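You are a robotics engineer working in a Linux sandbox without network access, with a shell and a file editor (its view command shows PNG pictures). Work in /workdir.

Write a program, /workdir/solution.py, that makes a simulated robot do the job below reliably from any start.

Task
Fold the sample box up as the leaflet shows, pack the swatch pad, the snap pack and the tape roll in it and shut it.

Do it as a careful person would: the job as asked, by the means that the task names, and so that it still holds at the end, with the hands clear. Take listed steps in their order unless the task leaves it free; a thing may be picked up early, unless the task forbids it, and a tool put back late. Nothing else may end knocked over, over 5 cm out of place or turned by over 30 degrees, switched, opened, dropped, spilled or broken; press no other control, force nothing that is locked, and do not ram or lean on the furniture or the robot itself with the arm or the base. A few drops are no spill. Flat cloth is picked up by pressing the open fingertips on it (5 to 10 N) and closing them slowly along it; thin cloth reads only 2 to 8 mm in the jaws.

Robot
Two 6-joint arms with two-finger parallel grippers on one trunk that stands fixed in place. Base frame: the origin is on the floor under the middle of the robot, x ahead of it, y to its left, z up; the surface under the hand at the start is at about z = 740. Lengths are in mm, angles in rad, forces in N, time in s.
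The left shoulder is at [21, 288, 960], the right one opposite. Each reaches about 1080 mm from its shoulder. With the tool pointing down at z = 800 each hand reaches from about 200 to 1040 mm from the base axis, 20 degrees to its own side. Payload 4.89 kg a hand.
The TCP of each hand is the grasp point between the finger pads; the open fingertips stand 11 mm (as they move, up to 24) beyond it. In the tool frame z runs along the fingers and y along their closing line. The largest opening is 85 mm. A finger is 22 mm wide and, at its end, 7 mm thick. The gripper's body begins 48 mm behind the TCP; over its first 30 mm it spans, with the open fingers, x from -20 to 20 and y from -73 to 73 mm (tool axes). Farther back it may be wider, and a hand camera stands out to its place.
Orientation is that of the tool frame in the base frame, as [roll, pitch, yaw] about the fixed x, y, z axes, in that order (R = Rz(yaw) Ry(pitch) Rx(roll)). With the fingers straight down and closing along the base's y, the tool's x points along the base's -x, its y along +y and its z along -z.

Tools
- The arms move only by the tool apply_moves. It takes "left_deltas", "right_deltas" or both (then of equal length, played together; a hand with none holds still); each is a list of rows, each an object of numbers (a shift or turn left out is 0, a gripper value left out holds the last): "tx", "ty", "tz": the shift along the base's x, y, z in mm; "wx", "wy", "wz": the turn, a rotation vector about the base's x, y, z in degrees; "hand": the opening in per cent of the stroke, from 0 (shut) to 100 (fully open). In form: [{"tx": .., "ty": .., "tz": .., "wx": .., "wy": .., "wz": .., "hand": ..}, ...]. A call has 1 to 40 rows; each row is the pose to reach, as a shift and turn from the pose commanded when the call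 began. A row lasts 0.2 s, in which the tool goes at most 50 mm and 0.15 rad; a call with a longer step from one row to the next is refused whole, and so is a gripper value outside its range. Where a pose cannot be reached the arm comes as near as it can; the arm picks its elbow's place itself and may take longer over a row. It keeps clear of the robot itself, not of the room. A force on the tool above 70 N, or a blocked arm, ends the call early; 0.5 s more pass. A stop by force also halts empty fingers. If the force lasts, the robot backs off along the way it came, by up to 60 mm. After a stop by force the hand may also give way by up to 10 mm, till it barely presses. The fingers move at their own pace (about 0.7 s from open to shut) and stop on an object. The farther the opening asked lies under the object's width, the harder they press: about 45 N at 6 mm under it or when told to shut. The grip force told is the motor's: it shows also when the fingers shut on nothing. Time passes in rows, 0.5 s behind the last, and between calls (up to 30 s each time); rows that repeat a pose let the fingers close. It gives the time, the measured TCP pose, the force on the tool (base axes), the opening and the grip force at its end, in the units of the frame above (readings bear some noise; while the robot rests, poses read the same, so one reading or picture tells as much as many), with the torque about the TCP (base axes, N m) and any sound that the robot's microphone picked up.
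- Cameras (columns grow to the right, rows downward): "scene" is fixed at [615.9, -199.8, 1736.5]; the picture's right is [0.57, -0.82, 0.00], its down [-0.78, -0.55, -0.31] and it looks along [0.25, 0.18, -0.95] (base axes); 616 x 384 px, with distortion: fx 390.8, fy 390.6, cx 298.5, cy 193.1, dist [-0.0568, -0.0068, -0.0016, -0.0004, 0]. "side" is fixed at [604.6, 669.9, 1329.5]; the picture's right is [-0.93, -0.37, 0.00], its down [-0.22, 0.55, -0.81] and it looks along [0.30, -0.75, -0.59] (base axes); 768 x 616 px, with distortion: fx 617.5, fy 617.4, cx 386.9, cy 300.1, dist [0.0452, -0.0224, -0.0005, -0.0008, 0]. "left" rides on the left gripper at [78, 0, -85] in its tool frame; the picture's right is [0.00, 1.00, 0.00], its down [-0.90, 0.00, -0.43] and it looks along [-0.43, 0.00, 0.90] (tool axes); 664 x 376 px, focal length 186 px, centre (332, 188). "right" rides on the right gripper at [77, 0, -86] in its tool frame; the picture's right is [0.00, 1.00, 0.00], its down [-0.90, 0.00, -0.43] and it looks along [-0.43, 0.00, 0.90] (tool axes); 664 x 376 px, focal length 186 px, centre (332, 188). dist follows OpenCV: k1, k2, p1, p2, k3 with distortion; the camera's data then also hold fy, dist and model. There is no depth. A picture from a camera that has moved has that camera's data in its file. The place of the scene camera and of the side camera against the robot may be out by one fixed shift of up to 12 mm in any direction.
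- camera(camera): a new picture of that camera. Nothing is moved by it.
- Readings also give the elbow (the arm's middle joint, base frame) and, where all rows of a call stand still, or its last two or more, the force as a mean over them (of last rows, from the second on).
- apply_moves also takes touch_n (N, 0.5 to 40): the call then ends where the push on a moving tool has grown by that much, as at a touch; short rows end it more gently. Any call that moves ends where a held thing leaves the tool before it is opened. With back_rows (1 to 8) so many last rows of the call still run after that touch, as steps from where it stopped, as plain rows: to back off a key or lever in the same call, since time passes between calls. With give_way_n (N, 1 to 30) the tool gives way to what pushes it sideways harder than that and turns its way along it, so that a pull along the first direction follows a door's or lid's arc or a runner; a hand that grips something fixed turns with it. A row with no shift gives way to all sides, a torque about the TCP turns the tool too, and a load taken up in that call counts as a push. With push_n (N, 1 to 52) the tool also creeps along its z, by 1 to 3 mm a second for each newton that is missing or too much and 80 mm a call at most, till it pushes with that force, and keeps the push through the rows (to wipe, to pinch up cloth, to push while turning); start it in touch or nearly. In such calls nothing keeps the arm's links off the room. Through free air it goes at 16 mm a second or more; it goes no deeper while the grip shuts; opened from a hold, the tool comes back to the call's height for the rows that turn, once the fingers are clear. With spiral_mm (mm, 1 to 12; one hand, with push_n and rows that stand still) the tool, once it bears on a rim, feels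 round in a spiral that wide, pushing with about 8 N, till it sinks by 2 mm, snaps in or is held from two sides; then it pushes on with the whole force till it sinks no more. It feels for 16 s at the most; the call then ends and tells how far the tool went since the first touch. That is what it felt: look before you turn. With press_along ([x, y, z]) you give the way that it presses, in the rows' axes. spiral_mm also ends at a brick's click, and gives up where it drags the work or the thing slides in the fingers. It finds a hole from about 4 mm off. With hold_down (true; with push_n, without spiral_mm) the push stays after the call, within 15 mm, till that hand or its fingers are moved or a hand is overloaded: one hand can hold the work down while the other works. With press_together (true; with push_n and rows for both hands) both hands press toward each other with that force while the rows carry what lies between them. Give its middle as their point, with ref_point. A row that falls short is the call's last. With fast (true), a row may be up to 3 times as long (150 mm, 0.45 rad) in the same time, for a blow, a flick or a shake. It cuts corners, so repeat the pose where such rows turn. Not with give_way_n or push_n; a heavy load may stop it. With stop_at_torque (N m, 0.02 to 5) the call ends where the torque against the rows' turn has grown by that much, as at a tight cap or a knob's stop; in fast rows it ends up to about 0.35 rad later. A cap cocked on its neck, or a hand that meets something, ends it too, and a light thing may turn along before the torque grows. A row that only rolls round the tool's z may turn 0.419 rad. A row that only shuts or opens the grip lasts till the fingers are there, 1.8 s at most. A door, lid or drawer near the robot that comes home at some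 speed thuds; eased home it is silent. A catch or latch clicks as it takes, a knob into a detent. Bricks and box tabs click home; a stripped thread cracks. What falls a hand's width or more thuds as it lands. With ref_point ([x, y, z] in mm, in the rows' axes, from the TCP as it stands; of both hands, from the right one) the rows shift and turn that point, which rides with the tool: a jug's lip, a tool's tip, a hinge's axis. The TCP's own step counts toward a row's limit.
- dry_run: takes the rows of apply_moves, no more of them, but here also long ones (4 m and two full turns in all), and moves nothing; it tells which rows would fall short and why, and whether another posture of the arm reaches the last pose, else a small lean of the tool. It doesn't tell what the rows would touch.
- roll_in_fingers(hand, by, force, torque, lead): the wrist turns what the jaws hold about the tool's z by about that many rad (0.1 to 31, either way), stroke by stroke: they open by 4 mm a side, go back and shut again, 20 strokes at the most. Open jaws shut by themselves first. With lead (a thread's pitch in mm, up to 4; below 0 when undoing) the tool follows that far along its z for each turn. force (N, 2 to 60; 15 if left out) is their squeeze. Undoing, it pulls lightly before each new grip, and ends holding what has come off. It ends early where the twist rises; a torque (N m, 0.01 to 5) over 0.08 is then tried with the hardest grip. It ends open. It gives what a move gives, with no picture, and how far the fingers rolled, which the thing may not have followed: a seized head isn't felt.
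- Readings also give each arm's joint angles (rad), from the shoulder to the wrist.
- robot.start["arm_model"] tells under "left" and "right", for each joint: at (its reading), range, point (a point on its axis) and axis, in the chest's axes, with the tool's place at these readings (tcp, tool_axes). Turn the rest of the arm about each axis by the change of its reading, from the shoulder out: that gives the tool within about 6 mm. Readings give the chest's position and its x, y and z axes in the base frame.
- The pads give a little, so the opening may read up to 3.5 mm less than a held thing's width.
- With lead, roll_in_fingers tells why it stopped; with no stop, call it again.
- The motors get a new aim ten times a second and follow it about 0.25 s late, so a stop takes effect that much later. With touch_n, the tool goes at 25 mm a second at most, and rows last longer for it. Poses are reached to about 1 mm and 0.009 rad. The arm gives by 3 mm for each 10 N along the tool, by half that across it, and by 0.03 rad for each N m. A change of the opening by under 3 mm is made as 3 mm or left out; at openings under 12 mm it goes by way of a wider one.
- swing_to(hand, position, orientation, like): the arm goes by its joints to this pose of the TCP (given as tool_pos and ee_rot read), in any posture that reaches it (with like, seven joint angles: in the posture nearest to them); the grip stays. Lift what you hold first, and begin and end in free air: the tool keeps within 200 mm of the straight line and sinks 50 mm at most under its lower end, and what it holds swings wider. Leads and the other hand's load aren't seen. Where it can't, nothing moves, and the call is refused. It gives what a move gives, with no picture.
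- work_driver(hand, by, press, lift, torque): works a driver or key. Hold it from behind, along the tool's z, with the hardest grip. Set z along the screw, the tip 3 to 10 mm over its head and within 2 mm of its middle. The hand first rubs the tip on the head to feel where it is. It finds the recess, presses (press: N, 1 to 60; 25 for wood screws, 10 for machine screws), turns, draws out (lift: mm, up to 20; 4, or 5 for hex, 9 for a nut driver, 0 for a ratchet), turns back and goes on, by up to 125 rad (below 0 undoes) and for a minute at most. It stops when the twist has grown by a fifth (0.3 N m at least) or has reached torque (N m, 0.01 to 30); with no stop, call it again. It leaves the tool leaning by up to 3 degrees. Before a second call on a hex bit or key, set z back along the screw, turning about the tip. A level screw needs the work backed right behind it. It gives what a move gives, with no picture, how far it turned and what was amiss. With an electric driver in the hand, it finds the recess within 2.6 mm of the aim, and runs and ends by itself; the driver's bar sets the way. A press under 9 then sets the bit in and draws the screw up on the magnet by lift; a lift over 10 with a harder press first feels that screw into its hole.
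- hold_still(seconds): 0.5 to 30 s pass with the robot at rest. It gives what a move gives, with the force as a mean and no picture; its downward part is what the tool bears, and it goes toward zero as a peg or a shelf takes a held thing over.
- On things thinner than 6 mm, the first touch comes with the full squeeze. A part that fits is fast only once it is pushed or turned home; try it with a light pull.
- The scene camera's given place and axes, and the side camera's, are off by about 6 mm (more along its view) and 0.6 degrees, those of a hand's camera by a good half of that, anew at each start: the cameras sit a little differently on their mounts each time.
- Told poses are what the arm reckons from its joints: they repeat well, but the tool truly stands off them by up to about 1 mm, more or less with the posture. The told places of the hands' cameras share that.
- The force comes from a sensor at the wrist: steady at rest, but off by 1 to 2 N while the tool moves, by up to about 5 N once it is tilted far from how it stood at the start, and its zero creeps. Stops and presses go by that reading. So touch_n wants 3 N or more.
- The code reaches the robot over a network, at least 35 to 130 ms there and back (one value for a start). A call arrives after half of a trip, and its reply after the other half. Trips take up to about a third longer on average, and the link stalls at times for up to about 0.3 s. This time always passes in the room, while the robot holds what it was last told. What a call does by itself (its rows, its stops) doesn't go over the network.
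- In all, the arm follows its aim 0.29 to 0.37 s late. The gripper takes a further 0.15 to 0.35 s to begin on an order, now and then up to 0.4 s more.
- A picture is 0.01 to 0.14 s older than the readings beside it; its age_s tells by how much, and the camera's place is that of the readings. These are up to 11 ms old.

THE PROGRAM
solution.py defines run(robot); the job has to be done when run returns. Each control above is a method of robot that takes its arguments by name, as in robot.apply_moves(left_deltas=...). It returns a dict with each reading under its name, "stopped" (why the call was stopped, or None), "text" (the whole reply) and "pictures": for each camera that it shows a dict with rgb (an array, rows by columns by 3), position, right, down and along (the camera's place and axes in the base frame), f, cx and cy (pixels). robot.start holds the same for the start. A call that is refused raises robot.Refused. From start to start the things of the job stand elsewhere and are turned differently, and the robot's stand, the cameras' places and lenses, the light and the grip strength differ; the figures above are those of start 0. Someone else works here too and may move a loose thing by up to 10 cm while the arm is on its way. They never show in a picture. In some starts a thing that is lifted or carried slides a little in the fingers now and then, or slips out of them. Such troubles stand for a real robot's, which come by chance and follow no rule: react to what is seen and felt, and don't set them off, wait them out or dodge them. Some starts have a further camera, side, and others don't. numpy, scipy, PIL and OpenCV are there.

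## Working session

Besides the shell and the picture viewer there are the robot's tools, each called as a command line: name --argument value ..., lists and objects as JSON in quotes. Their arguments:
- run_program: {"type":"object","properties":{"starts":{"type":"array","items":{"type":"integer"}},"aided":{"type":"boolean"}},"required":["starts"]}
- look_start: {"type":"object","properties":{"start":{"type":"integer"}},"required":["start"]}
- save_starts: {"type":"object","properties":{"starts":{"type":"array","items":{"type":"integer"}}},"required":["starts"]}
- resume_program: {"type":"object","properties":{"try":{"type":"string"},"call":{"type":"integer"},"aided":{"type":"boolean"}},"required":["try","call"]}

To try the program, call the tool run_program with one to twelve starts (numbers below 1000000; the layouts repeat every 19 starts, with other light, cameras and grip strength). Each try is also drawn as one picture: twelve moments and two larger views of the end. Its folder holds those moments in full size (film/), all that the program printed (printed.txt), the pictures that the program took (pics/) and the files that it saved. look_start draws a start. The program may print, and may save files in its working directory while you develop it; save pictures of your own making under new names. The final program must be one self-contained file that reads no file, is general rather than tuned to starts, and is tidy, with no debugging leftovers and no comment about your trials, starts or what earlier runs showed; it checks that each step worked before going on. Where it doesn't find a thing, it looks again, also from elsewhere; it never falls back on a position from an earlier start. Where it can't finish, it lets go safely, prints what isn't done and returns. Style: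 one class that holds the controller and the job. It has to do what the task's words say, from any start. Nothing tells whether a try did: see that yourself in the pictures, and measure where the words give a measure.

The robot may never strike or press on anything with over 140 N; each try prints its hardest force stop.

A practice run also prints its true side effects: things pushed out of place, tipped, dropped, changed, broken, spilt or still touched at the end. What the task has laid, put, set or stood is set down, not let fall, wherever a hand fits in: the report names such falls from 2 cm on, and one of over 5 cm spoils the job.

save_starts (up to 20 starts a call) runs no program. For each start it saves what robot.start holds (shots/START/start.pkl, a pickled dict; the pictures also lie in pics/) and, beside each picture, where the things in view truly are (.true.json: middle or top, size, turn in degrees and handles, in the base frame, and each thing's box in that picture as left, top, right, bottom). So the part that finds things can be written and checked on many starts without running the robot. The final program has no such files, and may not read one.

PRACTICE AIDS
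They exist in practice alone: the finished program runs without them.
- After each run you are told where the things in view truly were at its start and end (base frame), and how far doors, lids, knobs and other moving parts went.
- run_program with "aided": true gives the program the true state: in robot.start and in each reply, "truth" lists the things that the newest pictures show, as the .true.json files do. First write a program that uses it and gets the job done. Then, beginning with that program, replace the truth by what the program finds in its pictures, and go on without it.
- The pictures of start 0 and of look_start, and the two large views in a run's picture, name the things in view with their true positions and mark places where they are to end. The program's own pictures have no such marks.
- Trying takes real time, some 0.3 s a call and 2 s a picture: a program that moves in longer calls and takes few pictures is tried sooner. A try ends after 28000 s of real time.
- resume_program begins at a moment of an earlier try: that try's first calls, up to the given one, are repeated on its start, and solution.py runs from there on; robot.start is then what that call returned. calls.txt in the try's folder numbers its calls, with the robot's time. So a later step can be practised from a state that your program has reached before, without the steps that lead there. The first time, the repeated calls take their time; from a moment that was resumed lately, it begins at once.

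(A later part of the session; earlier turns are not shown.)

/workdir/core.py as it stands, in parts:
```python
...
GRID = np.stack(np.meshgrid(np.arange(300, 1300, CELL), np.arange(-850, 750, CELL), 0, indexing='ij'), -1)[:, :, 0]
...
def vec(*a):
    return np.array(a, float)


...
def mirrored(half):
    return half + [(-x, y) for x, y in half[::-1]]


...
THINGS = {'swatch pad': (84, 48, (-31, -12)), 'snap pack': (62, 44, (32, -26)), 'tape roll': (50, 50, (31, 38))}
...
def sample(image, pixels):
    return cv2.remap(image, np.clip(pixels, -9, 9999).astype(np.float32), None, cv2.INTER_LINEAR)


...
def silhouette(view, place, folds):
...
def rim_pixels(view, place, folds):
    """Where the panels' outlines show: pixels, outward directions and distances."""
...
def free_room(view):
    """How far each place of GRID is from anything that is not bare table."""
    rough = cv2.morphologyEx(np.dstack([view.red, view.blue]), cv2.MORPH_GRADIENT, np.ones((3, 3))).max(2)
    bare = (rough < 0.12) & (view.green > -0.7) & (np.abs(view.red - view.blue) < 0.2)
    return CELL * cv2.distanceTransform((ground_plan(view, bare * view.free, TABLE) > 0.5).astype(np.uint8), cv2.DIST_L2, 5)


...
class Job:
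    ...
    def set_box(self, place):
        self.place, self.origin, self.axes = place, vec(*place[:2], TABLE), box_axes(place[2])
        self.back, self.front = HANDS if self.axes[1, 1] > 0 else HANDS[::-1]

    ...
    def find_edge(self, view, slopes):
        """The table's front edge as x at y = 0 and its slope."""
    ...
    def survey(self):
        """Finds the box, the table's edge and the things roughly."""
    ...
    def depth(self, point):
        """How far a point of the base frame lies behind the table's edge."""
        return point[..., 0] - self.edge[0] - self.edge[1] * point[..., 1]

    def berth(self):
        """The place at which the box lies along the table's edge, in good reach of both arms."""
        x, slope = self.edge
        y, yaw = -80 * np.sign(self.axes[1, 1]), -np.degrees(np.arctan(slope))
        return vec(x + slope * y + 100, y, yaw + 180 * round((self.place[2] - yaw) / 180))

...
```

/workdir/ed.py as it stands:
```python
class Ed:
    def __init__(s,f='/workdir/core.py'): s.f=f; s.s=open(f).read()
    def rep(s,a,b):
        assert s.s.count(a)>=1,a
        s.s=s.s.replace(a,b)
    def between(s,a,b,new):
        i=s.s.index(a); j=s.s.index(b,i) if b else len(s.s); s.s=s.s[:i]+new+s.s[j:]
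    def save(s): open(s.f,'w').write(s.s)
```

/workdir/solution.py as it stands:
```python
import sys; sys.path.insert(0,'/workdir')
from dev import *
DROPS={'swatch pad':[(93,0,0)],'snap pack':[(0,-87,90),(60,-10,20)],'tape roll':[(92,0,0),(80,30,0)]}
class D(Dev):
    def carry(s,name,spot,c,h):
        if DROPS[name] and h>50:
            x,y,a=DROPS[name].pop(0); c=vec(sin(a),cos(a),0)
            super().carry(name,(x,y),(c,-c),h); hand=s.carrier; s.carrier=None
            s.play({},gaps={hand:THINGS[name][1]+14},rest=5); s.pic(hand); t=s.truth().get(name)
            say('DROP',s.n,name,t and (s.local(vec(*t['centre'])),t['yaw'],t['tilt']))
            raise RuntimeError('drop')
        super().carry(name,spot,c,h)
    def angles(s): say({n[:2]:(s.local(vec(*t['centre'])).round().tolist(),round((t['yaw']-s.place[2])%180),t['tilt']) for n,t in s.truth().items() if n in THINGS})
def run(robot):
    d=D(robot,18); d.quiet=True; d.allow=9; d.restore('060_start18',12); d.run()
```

```bash
cd /workdir && python3 -m pyflakes core.py 2>&1 | head; awk 'length>135{print FILENAME":"NR": "length}' core.py; python3 - <<'E'
import ast,re
s=open('core.py').read(); t=ast.parse(s)
for n in ast.walk(t):
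    if isinstance(n,ast.FunctionDef) and len(re.findall(r'\b'+n.name+r'\b',s))<2: print('unused',n.name)
    if isinstance(n,ast.FunctionDef):
        st={x.id for x in ast.walk(n) if isinstance(x,ast.Name) and isinstance(x.ctx,ast.Store)}|{a.arg for a in n.args.args}
        ld={x.id for x in ast.walk(n) if isinstance(x,ast.Name) and isinstance(x.ctx,ast.Load)}
        if st-ld-{'_','self'}: print(n.name,st-ld-{'_','self'})
E
```

```text
python3.13: No module named pyflakes
core.py:108: 138
core.py:513: 138
core.py:516: 145
core.py:523: 154
core.py:538: 137
core.py:654: 139
unused __init__
```

```bash
cd /workdir && python3 - <<'E'
from ed import Ed
e=Ed()
e.between("# The flat blank: for each panel","def panel_frames",'''def blank_panels():
    """The flat blank: for each panel its parent, a point of its crease, the way it runs from there, and its outline."""
    panels = {'base': (None, (0, 0), Y, mirrored([(86.5, -81.5), (86.5, 81.5)])),
              'front wall': ('base', (0, -81.5), -Y, mirrored([(87.5, -132.6), (87.5, -81.5)])),
              'wall top': ('front wall', (0, -132.6), -Y, mirrored([(83, -139.3), (83, -132.6)])),
              'inner wall': ('wall top', (0, -139.3), -Y,
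                             mirrored([(31, -186.5), (33, -189.5), (61, -189.5), (63, -186.5), (80, -186.5), (83, -139.3)])),
              'back wall': ('base', (0, 81.5), Y, mirrored([(86, 81.5), (86, 132.6)])),
              'lid': ('back wall', (0, 132.6), Y, mirrored([(82, 132.6), (82, 285.7)])),
              'flap': ('lid', (0, 285.7), Y, mirrored([(76, 285.7), (64.7, 327.3)]))}
    side = np.array([(86.5, -78), (136.5, -78), (136.5, 78), (86.5, 78)])
    wing = np.array([(82, 139), (95, 143.3), (109.8, 159.1), (123.8, 185), (123.8, 262), (82, 278.3)])
    ear = np.array([(88, 78.2), (134.5, 78.2), (134.5, 116.8), (124.7, 136.8), (88, 136.8)])
    for sx in (-1, 1):
        panels['side', sx] = ('base', (sx * 86.5, 0), sx * X, side[::sx] * (sx, 1))
        panels['wing', sx] = ('lid', (sx * 82, 0), sx * X, wing[::sx] * (sx, 1))
        for sy in (-1, 1):
            panels['ear', sx, sy] = (('side', sx), (0, sy * 78.2), sy * Y, ear[::sx * sy] * (sx, sy))
    return panels


PANELS = blank_panels()


''')
e.rep('''"""Fits the box to its border in the views; returns its place, its folds, the camera's mount and the share of the border found."""''',
 '''"""Fits the box to its border in the views: its place, its folds, the camera's mount and the share of the border found."""''')
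e.rep('''        doubt = np.r_[30, 30, 10, [1.0 if name in self.folds else 3.0 for name in names], [] if mount is None else [3, 3, 5, 0.3, 0.3, 0.3, 0.5]]
''','''        doubt = np.r_[30, 30, 10, [1.0 if name in self.folds else 3.0 for name in names],
                      [] if mount is None else [3, 3, 5, 0.3, 0.3, 0.3, 0.5]]
''')
e.rep('''            return np.concatenate([((rim_pixels(v, *state)[0][found] - pixels) * normal).sum(1) for v, (found, pixels, normal, _) in zip(views, matches)])
''','''            return np.concatenate([((rim_pixels(view, *state)[0][found] - pixels) * normal).sum(1)
                                   for view, (found, pixels, normal, _) in zip(views, matches)])
''')
e.rep('''        blue, usable = sample(view.rgb[..., 2], pixels), sample(view.free * (1 - silhouette(view, self.place, self.folds)), pixels) > 0.9
''','''        blue = sample(view.rgb[..., 2], pixels)
        usable = sample(view.free * (1 - silhouette(view, self.place, self.folds)), pixels) > 0.9
''')
e.rep('''            depth = self.depth(GRID)
            room = np.where((depth > 60) & (depth < 330) & (GRID[..., 0] < 920), np.minimum(free_room(self.seen), 85), 0)[::4, ::4].ravel()
            spots = GRID[::4, ::4].reshape(-1, 3)
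''','''            spots, room = GRID[::4, ::4].reshape(-1, 3), free_room(view)[::4, ::4].ravel()
            room = np.where((np.abs(self.depth(spots) - 195) < 135) & (spots[:, 0] < 920), np.minimum(room, 85), 0)
''')
e.rep('''            self.survey()
            goal = self.berth()''','''            view = self.survey()
            goal = self.berth()''')
e.rep('''self.edge, self.seen = self.find_edge(view, np.arange(-0.25, 0.25, 0.004)), view''','''self.edge = self.find_edge(view, np.arange(-0.25, 0.25, 0.004))''')
e.rep('''for name in THINGS}
                return
''','''for name in THINGS}
                return view
''')
e.rep('"""Finds the box, the table\'s edge and the things roughly."""','"""Finds the box, the table\'s edge and the things roughly; returns the view that shows them."""')
e.rep('''        self.things = {}
        self.set_box(vec(750, 0, 0))
''','''        self.things = {}
        self.edge = None
        self.set_box(vec(750, 0, 0))  # only a frame to move in until the box is seen
''')
e.s='''"""Folds the sample box, packs the swatch pad, the snap pack and the tape roll in it and shuts it.

Lengths are in mm and angles in degrees. The box's frame has its origin on the table under the middle of the base,
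x across the box away from the robot, y toward the lid and z up.
"""
'''+e.s
import core as old
e.save()
import importlib,numpy as np
P=dict(old.PANELS); R=[r.copy() for r in old.RIM]; importlib.reload(old)
print(list(P)==list(old.PANELS), all(np.allclose(a,b) for a,b in zip(R,old.RIM)), all(np.allclose(P[k][1],old.PANELS[k][1]) and np.allclose(P[k][2],old.PANELS[k][2]) for k in P))
E
grep -n "self.seen" core.py; cp core.py solution.py; cp core.py core_v5.py
```

```text
True True True
```

run_program --starts '[19,20,21,22,23]'

```text
start 19: the program ran to its end; ended at 1146 s after 545 calls; force stops 0; side effects: none; picture: runs/065_start19/film.png
truly, at the start (base frame, mm): sample box middle [781.0, -58.0, 741.0], turned 18.0 degrees; swatch pad middle [1035.0, 188.0, 749.0], turned -120.0 degrees; sample box inside top [780.0, -56.0, 743.0], turned 18.0 degrees; snap pack middle [742.0, -346.0, 749.0], turned -94.0 degrees; tape roll middle [896.0, -335.0, 750.0], turned -147.0 degrees; sample box left lid wing middle [619.0, 113.0, 741.0], turned to 0.0 degrees (shut 90.0, open 0.0); sample box lid flap middle [686.0, 234.0, 741.0], turned to 0.0 degrees (shut 90.0, open 0.0); sample box lid middle [716.0, 142.0, 741.0], turned to 0.0 degrees (shut 90.0, open 0.0); sample box left back ear middle [641.0, 10.0, 741.0], turned to 0.0 degrees (shut 90.0, open 0.0); sample box left front ear middle [707.0, -194.0, 741.0], turned to -0.0 degrees (shut 90.0, open 0.0); sample box back wall middle [748.0, 44.0, 741.0], turned to -0.0 degrees (shut 90.0, open 0.0); sample box left side middle [674.0, -92.0, 741.0], turned to 0.0 degrees (shut 90.0, open 0.0); sample box right lid wing middle [812.0, 176.0, 741.0], turned to 0.0 degrees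 (shut 90.0, open 0.0); sample box inner wall middle [831.0, -214.0, 741.0], turned to -0.0 degrees (shut 90.0, open 0.0); sample box wall top middle [823.0, -187.0, 741.0], turned to -0.0 degrees (shut 90.0, open 0.0)
truly, at the end (base frame, mm): sample box middle [702.0, -77.0, 741.0], turned -1.0 degrees; swatch pad middle [668.0, -87.0, 752.0], turned -92.0 degrees; sample box inside top [702.0, -76.0, 743.0], turned -1.0 degrees; snap pack middle [732.0, -104.0, 752.0], turned -92.0 degrees; tape roll middle [733.0, -40.0, 753.0], turned -58.0 degrees; sample box wall top middle [701.0, -156.0, 793.0], turned to 88.7 degrees (shut 90.0, open 0.0); sample box front wall middle [700.0, -159.0, 767.0], turned to 89.4 degrees (shut 90.0, open 0.0); sample box right front ear middle [758.0, -157.0, 767.0], turned to 89.6 degrees (shut 90.0, open 0.0); sample box inner wall middle [701.0, -152.0, 768.0], turned to 90.5 degrees (shut 90.0, open 0.0); sample box lid flap middle [701.0, -148.0, 772.0], turned to 87.3 degrees (shut 90.0, open 0.0); sample box left front ear middle [643.0, -155.0, 767.0], turned to 89.6 degrees (shut 90.0, open 0.0); sample box lid middle [702.0, -70.0, 793.0], turned to 92.3 degrees (shut 90.0, open 0.0); sample box right lid wing middle [784.0, -75.0, 773.0], turned to 89.8 degrees (shut 90.0, open 0.0); sample box right side middle [789.0, -79.0, 767.0], turned to 89.2 degrees (shut 90.0, open 0.0); sample box left lid wing middle [620.0, -72.0, 773.0], turned to 89.9 degrees (shut 90.0, open 0.0); sample box left side middle [615.0, -76.0, 767.0], turned to 89.2 degrees (shut 90.0, open 0.0)
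truly, parts that move: sample box left lid wing turns from 90 (shut) to 0 (open) degrees: 0 at the start, 0 to 152.7 on the way, 89.9 at the end; sample box lid flap turns from 90 (shut) to 0 (open) degrees: 0 at the start, 0 to 105.1 on the way, 87.3 at the end; sample box lid turns from 90 (shut) to 0 (open) degrees: 0 at the start, -0.9 to 92.3 on the way, 92.3 at the end; sample box left back ear turns from 90 (shut) to 0 (open) degrees: 0 at the start, -6.4 to 158.8 on the way, 89.5 at the end; sample box left front ear turns from 90 (shut) to 0 (open) degrees: -0 at the start, -6.4 to 144.6 on the way, 89.6 at the end; sample box back wall turns from 90 (shut) to 0 (open) degrees: -0 at the start, -0.3 to 90.7 on the way, 87.5 at the end; sample box left side turns from 90 (shut) to 0 (open) degrees: 0 at the start, 0 to 137.7 on the way, 89.2 at the end; sample box right lid wing turns from 90 (shut) to 0 (open) degrees: 0 at the start, 0 to 151.6 on the way, 89.8 at the end
The box is folded, packed and shut.

start 20: the program ran to its end; ended at 1321 s after 636 calls; force stops 0; side effects: none; picture: runs/065_start20/film.png
truly, at the start (base frame, mm): sample box middle [782.0, -64.0, 741.0], turned 14.0 degrees; swatch pad middle [881.0, 343.0, 749.0], turned 95.0 degrees; sample box inside top [781.0, -62.0, 743.0], turned 14.0 degrees; snap pack middle [677.0, -364.0, 749.0], turned -51.0 degrees; tape roll middle [927.0, -413.0, 750.0], turned -93.0 degrees; sample box left lid wing middle [631.0, 117.0, 741.0], turned to 0.0 degrees (shut 90.0, open 0.0); sample box left back ear middle [647.0, 12.0, 741.0], turned to 0.0 degrees (shut 90.0, open 0.0); sample box lid flap middle [706.0, 233.0, 741.0], turned to 0.0 degrees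 (shut 90.0, open 0.0); sample box lid middle [730.0, 139.0, 741.0], turned to 0.0 degrees (shut 90.0, open 0.0); sample box left front ear middle [700.0, -196.0, 741.0], turned to -0.0 degrees (shut 90.0, open 0.0); sample box inner wall middle [823.0, -223.0, 741.0], turned to -0.0 degrees (shut 90.0, open 0.0); sample box wall top middle [815.0, -196.0, 741.0], turned to -0.0 degrees (shut 90.0, open 0.0); sample box back wall middle [755.0, 40.0, 741.0], turned to -0.0 degrees (shut 90.0, open 0.0); sample box front wall middle [808.0, -168.0, 741.0], turned to -0.0 degrees (shut 90.0, open 0.0); sample box left side middle [673.0, -92.0, 741.0], turned to 0.0 degrees (shut 90.0, open 0.0); sample box right lid wing middle [828.0, 167.0, 741.0], turned to 0.0 degrees (shut 90.0, open 0.0)
truly, at the end (base frame, mm): sample box middle [668.0, -77.0, 741.0], turned 2.0 degrees; swatch pad middle [636.0, -90.0, 752.0], turned 92.0 degrees; sample box inside top [668.0, -75.0, 743.0], turned 2.0 degrees; snap pack middle [701.0, -102.0, 752.0], turned -88.0 degrees; tape roll middle [697.0, -38.0, 753.0], turned -16.0 degrees; sample box wall top middle [671.0, -156.0, 793.0], turned to 90.1 degrees (shut 90.0, open 0.0); sample box front wall middle [671.0, -159.0, 767.0], turned to 89.4 degrees (shut 90.0, open 0.0); sample box right front ear middle [728.0, -153.0, 767.0], turned to 89.6 degrees (shut 90.0, open 0.0); sample box inner wall middle [671.0, -152.0, 767.0], turned to 89.1 degrees (shut 90.0, open 0.0); sample box lid flap middle [670.0, -147.0, 770.0], turned to 86.9 degrees (shut 90.0, open 0.0); sample box left front ear middle [613.0, -158.0, 767.0], turned to 89.6 degrees (shut 90.0, open 0.0); sample box lid middle [667.0, -70.0, 792.0], turned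 to 92.8 degrees (shut 90.0, open 0.0); sample box right lid wing middle [749.0, -70.0, 772.0], turned to 90.7 degrees (shut 90.0, open 0.0); sample box right side middle [754.0, -74.0, 767.0], turned to 89.3 degrees (shut 90.0, open 0.0); sample box left lid wing middle [585.0, -76.0, 772.0], turned to 89.7 degrees (shut 90.0, open 0.0); sample box left side middle [581.0, -81.0, 767.0], turned to 89.3 degrees (shut 90.0, open 0.0)
truly, parts that move: sample box left lid wing turns from 90 (shut) to 0 (open) degrees: 0 at the start, 0 to 152.1 on the way, 89.7 at the end; sample box left back ear turns from 90 (shut) to 0 (open) degrees: 0 at the start, -8.2 to 160.5 on the way, 89.4 at the end; sample box lid flap turns from 90 (shut) to 0 (open) degrees: 0 at the start, 0 to 105.9 on the way, 86.9 at the end; sample box lid turns from 90 (shut) to 0 (open) degrees: 0 at the start, -0.9 to 92.8 on the way, 92.8 at the end; sample box left front ear turns from 90 (shut) to 0 (open) degrees: -0 at the start, -8.2 to 144.9 on the way, 89.6 at the end; sample box inner wall turns from 90 (shut) to 0 (open) degrees: -0 at the start, -0 to 107.8 on the way, 89.1 at the end; sample box wall top turns from 90 (shut) to 0 (open) degrees: -0 at the start, -0 to 106.1 on the way, 90.1 at the end; sample box back wall turns from 90 (shut) to 0 (open) degrees: -0 at the start, -0.1 to 90.7 on the way, 87.5 at the end
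Could not pack the snap pack: it slipped out of the hand.
Could not pack the snap pack: it slipped out of the hand.
The box is folded, packed and shut.

start 21: the program ran to its end; ended at 1081 s after 499 calls; force stops 0; side effects: none; picture: runs/065_start21/film.png
truly, at the start (base frame, mm): sample box middle [736.0, -119.0, 741.0], turned 5.0 degrees; swatch pad middle [898.0, 325.0, 749.0], turned -35.0 degrees; sample box inside top [736.0, -117.0, 743.0], turned 5.0 degrees; snap pack middle [958.0, -214.0, 749.0], turned 11.0 degrees; tape roll middle [991.0, -292.0, 750.0], turned 12.0 degrees; sample box inner wall middle [749.0, -283.0, 741.0], turned to -0.0 degrees (shut 90.0, open 0.0); sample box wall top middle [747.0, -254.0, 741.0], turned to -0.0 degrees (shut 90.0, open 0.0); sample box left front ear middle [633.0, -235.0, 741.0], turned to -0.0 degrees (shut 90.0, open 0.0); sample box front wall middle [744.0, -226.0, 741.0], turned to -0.0 degrees (shut 90.0, open 0.0); sample box lid flap middle [712.0, 187.0, 741.0], turned to 0.0 degrees (shut 90.0, open 0.0); sample box left lid wing middle [618.0, 85.0, 741.0], turned to 0.0 degrees (shut 90.0, open 0.0); sample box lid middle [719.0, 90.0, 741.0], turned to 0.0 degrees (shut 90.0, open 0.0); sample box right front ear middle [856.0, -217.0, 741.0], turned to -0.0 degrees (shut 90.0, open 0.0); sample box left side middle [624.0, -128.0, 741.0], turned to 0.0 degrees (shut 90.0, open 0.0); sample box right lid wing middle [821.0, 101.0, 741.0], turned to 0.0 degrees (shut 90.0, open 0.0); sample box left back ear middle [616.0, -21.0, 741.0], turned to 0.0 degrees (shut 90.0, open 0.0)
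truly, at the end (base frame, mm): sample box middle [687.0, -75.0, 741.0], turned 6.0 degrees; swatch pad middle [655.0, -90.0, 752.0], turned -84.0 degrees; sample box inside top [686.0, -73.0, 743.0], turned 6.0 degrees; snap pack middle [721.0, -97.0, 752.0], turned 96.0 degrees; tape roll middle [713.0, -33.0, 753.0], turned 94.0 degrees; sample box wall top middle [695.0, -153.0, 793.0], turned to 90.3 degrees (shut 90.0, open 0.0); sample box front wall middle [695.0, -156.0, 767.0], turned to 89.4 degrees (shut 90.0, open 0.0); sample box right front ear middle [752.0, -147.0, 767.0], turned to 89.6 degrees (shut 90.0, open 0.0); sample box inner wall middle [694.0, -149.0, 767.0], turned to 88.9 degrees (shut 90.0, open 0.0); sample box lid flap middle [694.0, -145.0, 771.0], turned to 87.2 degrees (shut 90.0, open 0.0); sample box left front ear middle [637.0, -159.0, 767.0], turned to 89.6 degrees (shut 90.0, open 0.0); sample box lid middle [686.0, -68.0, 792.0], turned to 92.5 degrees (shut 90.0, open 0.0); sample box right lid wing middle [768.0, -62.0, 773.0], turned to 90.4 degrees (shut 90.0, open 0.0); sample box right side middle [773.0, -66.0, 767.0], turned to 89.4 degrees (shut 90.0, open 0.0); sample box left lid wing middle [604.0, -79.0, 773.0], turned to 89.3 degrees (shut 90.0, open 0.0); sample box left side middle [600.0, -84.0, 767.0], turned to 89.3 degrees (shut 90.0, open 0.0)
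truly, parts that move: sample box inner wall turns from 90 (shut) to 0 (open) degrees: -0 at the start, -0 to 108.5 on the way, 88.9 at the end; sample box wall top turns from 90 (shut) to 0 (open) degrees: -0 at the start, -0 to 108.2 on the way, 90.3 at the end; sample box left front ear turns from 90 (shut) to 0 (open) degrees: -0 at the start, -6.9 to 144.1 on the way, 89.6 at the end; sample box front wall turns from 90 (shut) to 0 (open) degrees: -0 at the start, -0 to 90.9 on the way, 89.4 at the end; sample box lid flap turns from 90 (shut) to 0 (open) degrees: 0 at the start, 0 to 108 on the way, 87.2 at the end; sample box left lid wing turns from 90 (shut) to 0 (open) degrees: 0 at the start, 0 to 151.7 on the way, 89.3 at the end; sample box lid turns from 90 (shut) to 0 (open) degrees: 0 at the start, -0.8 to 92.5 on the way, 92.5 at the end; sample box right front ear turns from 90 (shut) to 0 (open) degrees: -0 at the start, -7.8 to 142.5 on the way, 89.6 at the end
The box is folded, packed and shut.

start 22: the program ran to its end; ended at 1249 s after 614 calls; force stops 0; side effects: none; picture: runs/065_start22/film.png
truly, at the start (base frame, mm): sample box middle [764.0, -177.0, 741.0], turned -20.0 degrees; swatch pad middle [808.0, 290.0, 749.0], turned -75.0 degrees; sample box inside top [765.0, -176.0, 743.0], turned -20.0 degrees; snap pack middle [819.0, -486.0, 749.0], turned 138.0 degrees; tape roll middle [1030.0, -275.0, 750.0], turned 110.0 degrees; sample box left front ear middle [622.0, -240.0, 741.0], turned to -0.0 degrees (shut 90.0, open 0.0); sample box inner wall middle [708.0, -332.0, 741.0], turned to -0.0 degrees (shut 90.0, open 0.0); sample box wall top middle [718.0, -305.0, 741.0], turned to -0.0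 degrees (shut 90.0, open 0.0); sample box left back ear middle [695.0, -39.0, 741.0], turned to 0.0 degrees (shut 90.0, open 0.0); sample box left lid wing middle [741.0, 57.0, 741.0], turned to 0.0 degrees (shut 90.0, open 0.0); sample box front wall middle [728.0, -278.0, 741.0], turned to -0.0 degrees (shut 90.0, open 0.0); sample box left side middle [659.0, -139.0, 741.0], turned to 0.0 degrees (shut 90.0, open 0.0); sample box lid middle [836.0, 19.0, 741.0], turned to 0.0 degrees (shut 90.0, open 0.0); sample box right front ear middle [833.0, -317.0, 741.0], turned to -0.0 degrees (shut 90.0, open 0.0); sample box back wall middle [801.0, -76.0, 741.0], turned to -0.0 degrees (shut 90.0, open 0.0); sample box lid flap middle [869.0, 111.0, 741.0], turned to 0.0 degrees (shut 90.0, open 0.0)
truly, at the end (base frame, mm): sample box middle [716.0, -82.0, 741.0], turned -1.0 degrees; swatch pad middle [682.0, -93.0, 752.0], turned -91.0 degrees; sample box inside top [716.0, -81.0, 743.0], turned -1.0 degrees; snap pack middle [747.0, -110.0, 752.0], turned 89.0 degrees; tape roll middle [747.0, -44.0, 753.0], turned -175.0 degrees; sample box wall top middle [715.0, -161.0, 793.0], turned to 89.9 degrees (shut 90.0, open 0.0); sample box front wall middle [715.0, -164.0, 767.0], turned to 89.4 degrees (shut 90.0, open 0.0); sample box right front ear middle [772.0, -162.0, 767.0], turned to 89.6 degrees (shut 90.0, open 0.0); sample box lid flap middle [715.0, -153.0, 772.0], turned to 87.3 degrees (shut 90.0, open 0.0); sample box inner wall middle [715.0, -157.0, 767.0], turned to 89.3 degrees (shut 90.0, open 0.0); sample box left front ear middle [657.0, -160.0, 767.0], turned to 89.6 degrees (shut 90.0, open 0.0); sample box lid middle [716.0, -75.0, 793.0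], turned to 92.3 degrees (shut 90.0, open 0.0); sample box right lid wing middle [798.0, -80.0, 773.0], turned to 90.3 degrees (shut 90.0, open 0.0); sample box right side middle [803.0, -84.0, 767.0], turned to 89.2 degrees (shut 90.0, open 0.0); sample box left lid wing middle [634.0, -77.0, 773.0], turned to 89.3 degrees (shut 90.0, open 0.0); sample box left side middle [629.0, -81.0, 767.0], turned to 89.2 degrees (shut 90.0, open 0.0)
truly, parts that move: sample box left front ear turns from 90 (shut) to 0 (open) degrees: -0 at the start, -6.5 to 143.1 on the way, 89.6 at the end; sample box inner wall turns from 90 (shut) to 0 (open) degrees: -0 at the start, -0 to 108.5 on the way, 89.3 at the end; sample box wall top turns from 90 (shut) to 0 (open) degrees: -0 at the start, -0 to 107.2 on the way, 89.9 at the end; sample box left back ear turns from 90 (shut) to 0 (open) degrees: 0 at the start, -6.4 to 159.5 on the way, 89.4 at the end; sample box left lid wing turns from 90 (shut) to 0 (open) degrees: 0 at the start, 0 to 150.5 on the way, 89.3 at the end; sample box front wall turns from 90 (shut) to 0 (open) degrees: -0 at the start, -0 to 90.8 on the way, 89.4 at the end; sample box left side turns from 90 (shut) to 0 (open) degrees: 0 at the start, 0 to 137.7 on the way, 89.2 at the end; sample box lid turns from 90 (shut) to 0 (open) degrees: 0 at the start, -0.7 to 92.3 on the way, 92.3 at the end
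The box is folded, packed and shut.

start 23: the program ran to its end; ended at 1056 s after 533 calls; force stops 0; side effects: none; picture: runs/065_start23/film.png
truly, at the start (base frame, mm): sample box middle [761.0, -212.0, 741.0], turned 1.0 degrees; swatch pad middle [812.0, 264.0, 749.0], turned -47.0 degrees; sample box inside top [761.0, -210.0, 743.0], turned 1.0 degrees; snap pack middle [665.0, -531.0, 749.0], turned 14.0 degrees; tape roll middle [929.0, -457.0, 750.0], turned 35.0 degrees; sample box left lid wing middle [657.0, 0.0, 741.0], turned to 0.0 degrees (shut 90.0, open 0.0); sample box lid flap middle [757.0, 95.0, 741.0], turned to 0.0 degrees (shut 90.0, open 0.0); sample box lid middle [759.0, -2.0, 741.0], turned to 0.0 degrees (shut 90.0, open 0.0); sample box left back ear middle [648.0, -106.0, 741.0], turned to 0.0 degrees (shut 90.0, open 0.0); sample box back wall middle [760.0, -104.0, 741.0], turned to -0.0 degrees (shut 90.0, open 0.0); sample box left front ear middle [651.0, -320.0, 741.0], turned to -0.0 degrees (shut 90.0, open 0.0); sample box right lid wing middle [860.0, 2.0, 741.0], turned to 0.0 degrees (shut 90.0, open 0.0); sample box left side middle [649.0, -213.0, 741.0], turned to 0.0 degrees (shut 90.0, open 0.0); sample box inner wall middle [763.0, -376.0, 741.0], turned to -0.0 degrees (shut 90.0, open 0.0); sample box right back ear middle [872.0, -103.0, 741.0], turned to 0.0 degrees (shut 90.0, open 0.0); sample box wall top middle [763.0, -348.0, 741.0], turned to -0.0 degrees (shut 90.0, open 0.0)
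truly, at the end (base frame, mm): sample box middle [623.0, -75.0, 741.0], turned 0.0 degrees; swatch pad middle [590.0, -87.0, 752.0], turned -91.0 degrees; sample box inside top [623.0, -74.0, 743.0], turned 0.0 degrees; snap pack middle [655.0, -102.0, 752.0], turned 90.0 degrees; tape roll middle [653.0, -36.0, 753.0], turned -54.0 degrees; sample box wall top middle [623.0, -154.0, 792.0], turned to 90.7 degrees (shut 90.0, open 0.0); sample box front wall middle [623.0, -157.0, 767.0], turned to 89.4 degrees (shut 90.0, open 0.0); sample box right front ear middle [681.0, -153.0, 767.0], turned to 89.6 degrees (shut 90.0, open 0.0); sample box inner wall middle [623.0, -150.0, 767.0], turned to 88.6 degrees (shut 90.0, open 0.0); sample box lid flap middle [623.0, -146.0, 771.0], turned to 87.2 degrees (shut 90.0, open 0.0); sample box left front ear middle [566.0, -154.0, 767.0], turned to 89.6 degrees (shut 90.0, open 0.0); sample box lid middle [623.0, -68.0, 792.0], turned to 92.5 degrees (shut 90.0, open 0.0); sample box right lid wing middle [705.0, -71.0, 773.0], turned to 90.7 degrees (shut 90.0, open 0.0); sample box right side middle [710.0, -75.0, 767.0], turned to 89.3 degrees (shut 90.0, open 0.0); sample box left lid wing middle [541.0, -72.0, 773.0], turned to 89.8 degrees (shut 90.0, open 0.0); sample box left side middle [536.0, -76.0, 767.0], turned to 89.3 degrees (shut 90.0, open 0.0)
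truly, parts that move: sample box left lid wing turns from 90 (shut) to 0 (open) degrees: 0 at the start, 0 to 152.5 on the way, 89.8 at the end; sample box lid flap turns from 90 (shut) to 0 (open) degrees: 0 at the start, 0 to 107 on the way, 87.2 at the end; sample box lid turns from 90 (shut) to 0 (open) degrees: 0 at the start, -1 to 92.5 on the way, 92.5 at the end; sample box left back ear turns from 90 (shut) to 0 (open) degrees: 0 at the start, -9.8 to 160.4 on the way, 89.5 at the end; sample box back wall turns from 90 (shut) to 0 (open) degrees: -0 at the start, -0.2 to 90.7 on the way, 87.5 at the end; sample box left front ear turns from 90 (shut) to 0 (open) degrees: -0 at the start, -9.8 to 145.6 on the way, 89.6 at the end; sample box right lid wing turns from 90 (shut) to 0 (open) degrees: 0 at the start, 0 to 152.7 on the way, 90.7 at the end; sample box left side turns from 90 (shut) to 0 (open) degrees: 0 at the start, 0 to 139.3 on the way, 89.3 at the end
The box is folded, packed and shut.
```

View /workdir/runs/065_start20/film.png

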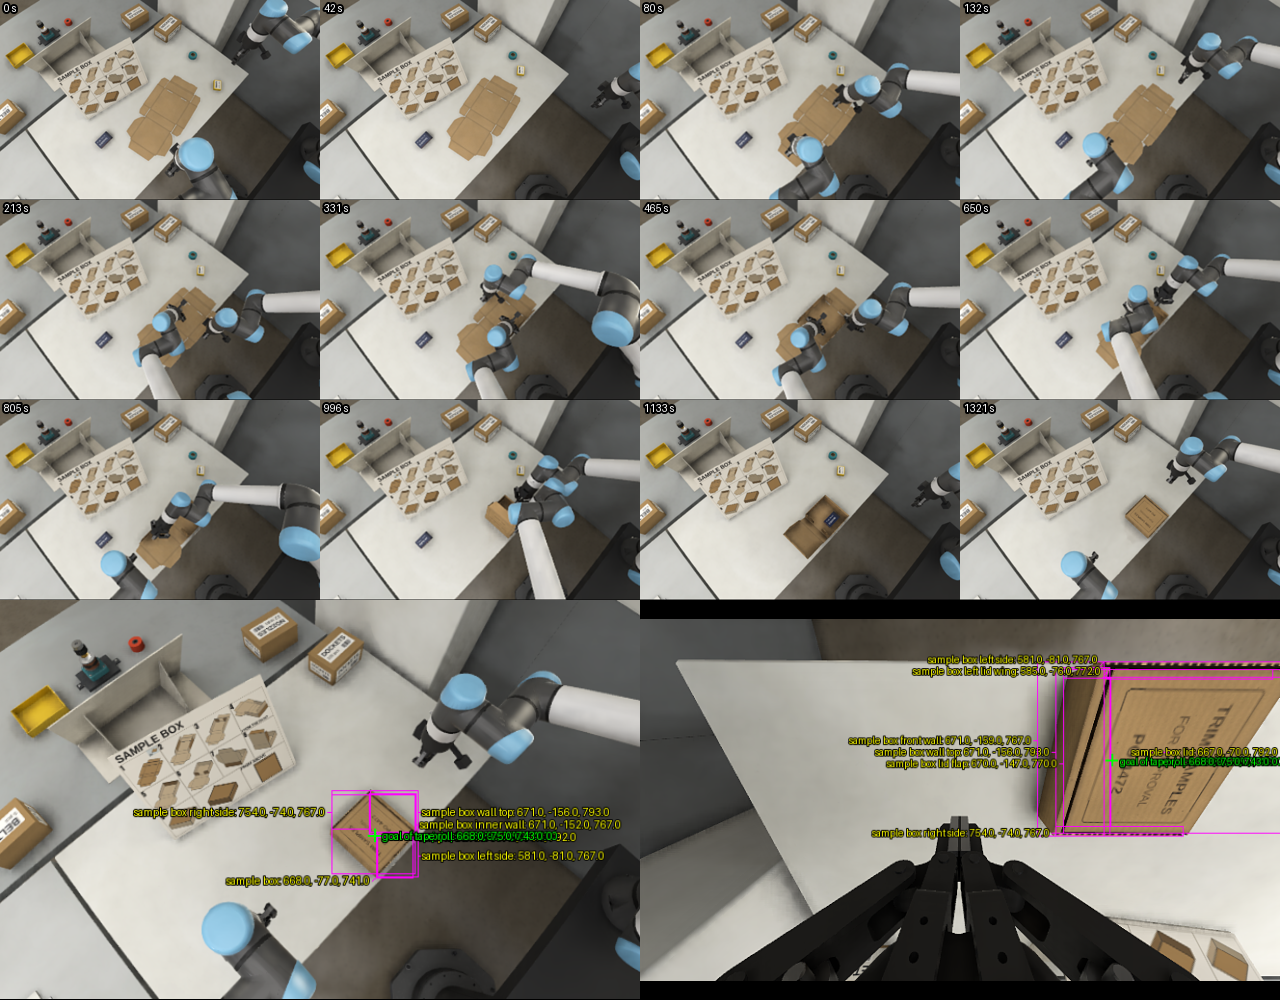

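```bash
cd /workdir; ls runs/065_start20 runs/065_start20/film | head -30; ls runs/065_start20/pics | tail -4
```

```text
runs/065_start20:
calls.txt
film
film.png
pics
printed.txt
solution.py

runs/065_start20/film:
00_0s.png
01_42s.png
02_80s.png
03_132s.png
04_213s.png
05_331s.png
06_465s.png
07_650s.png
08_805s.png
09_996s.png
10_1133s.png
11_1321s.png
663_right.json
663_right.png
693_right.json
693_right.png
```

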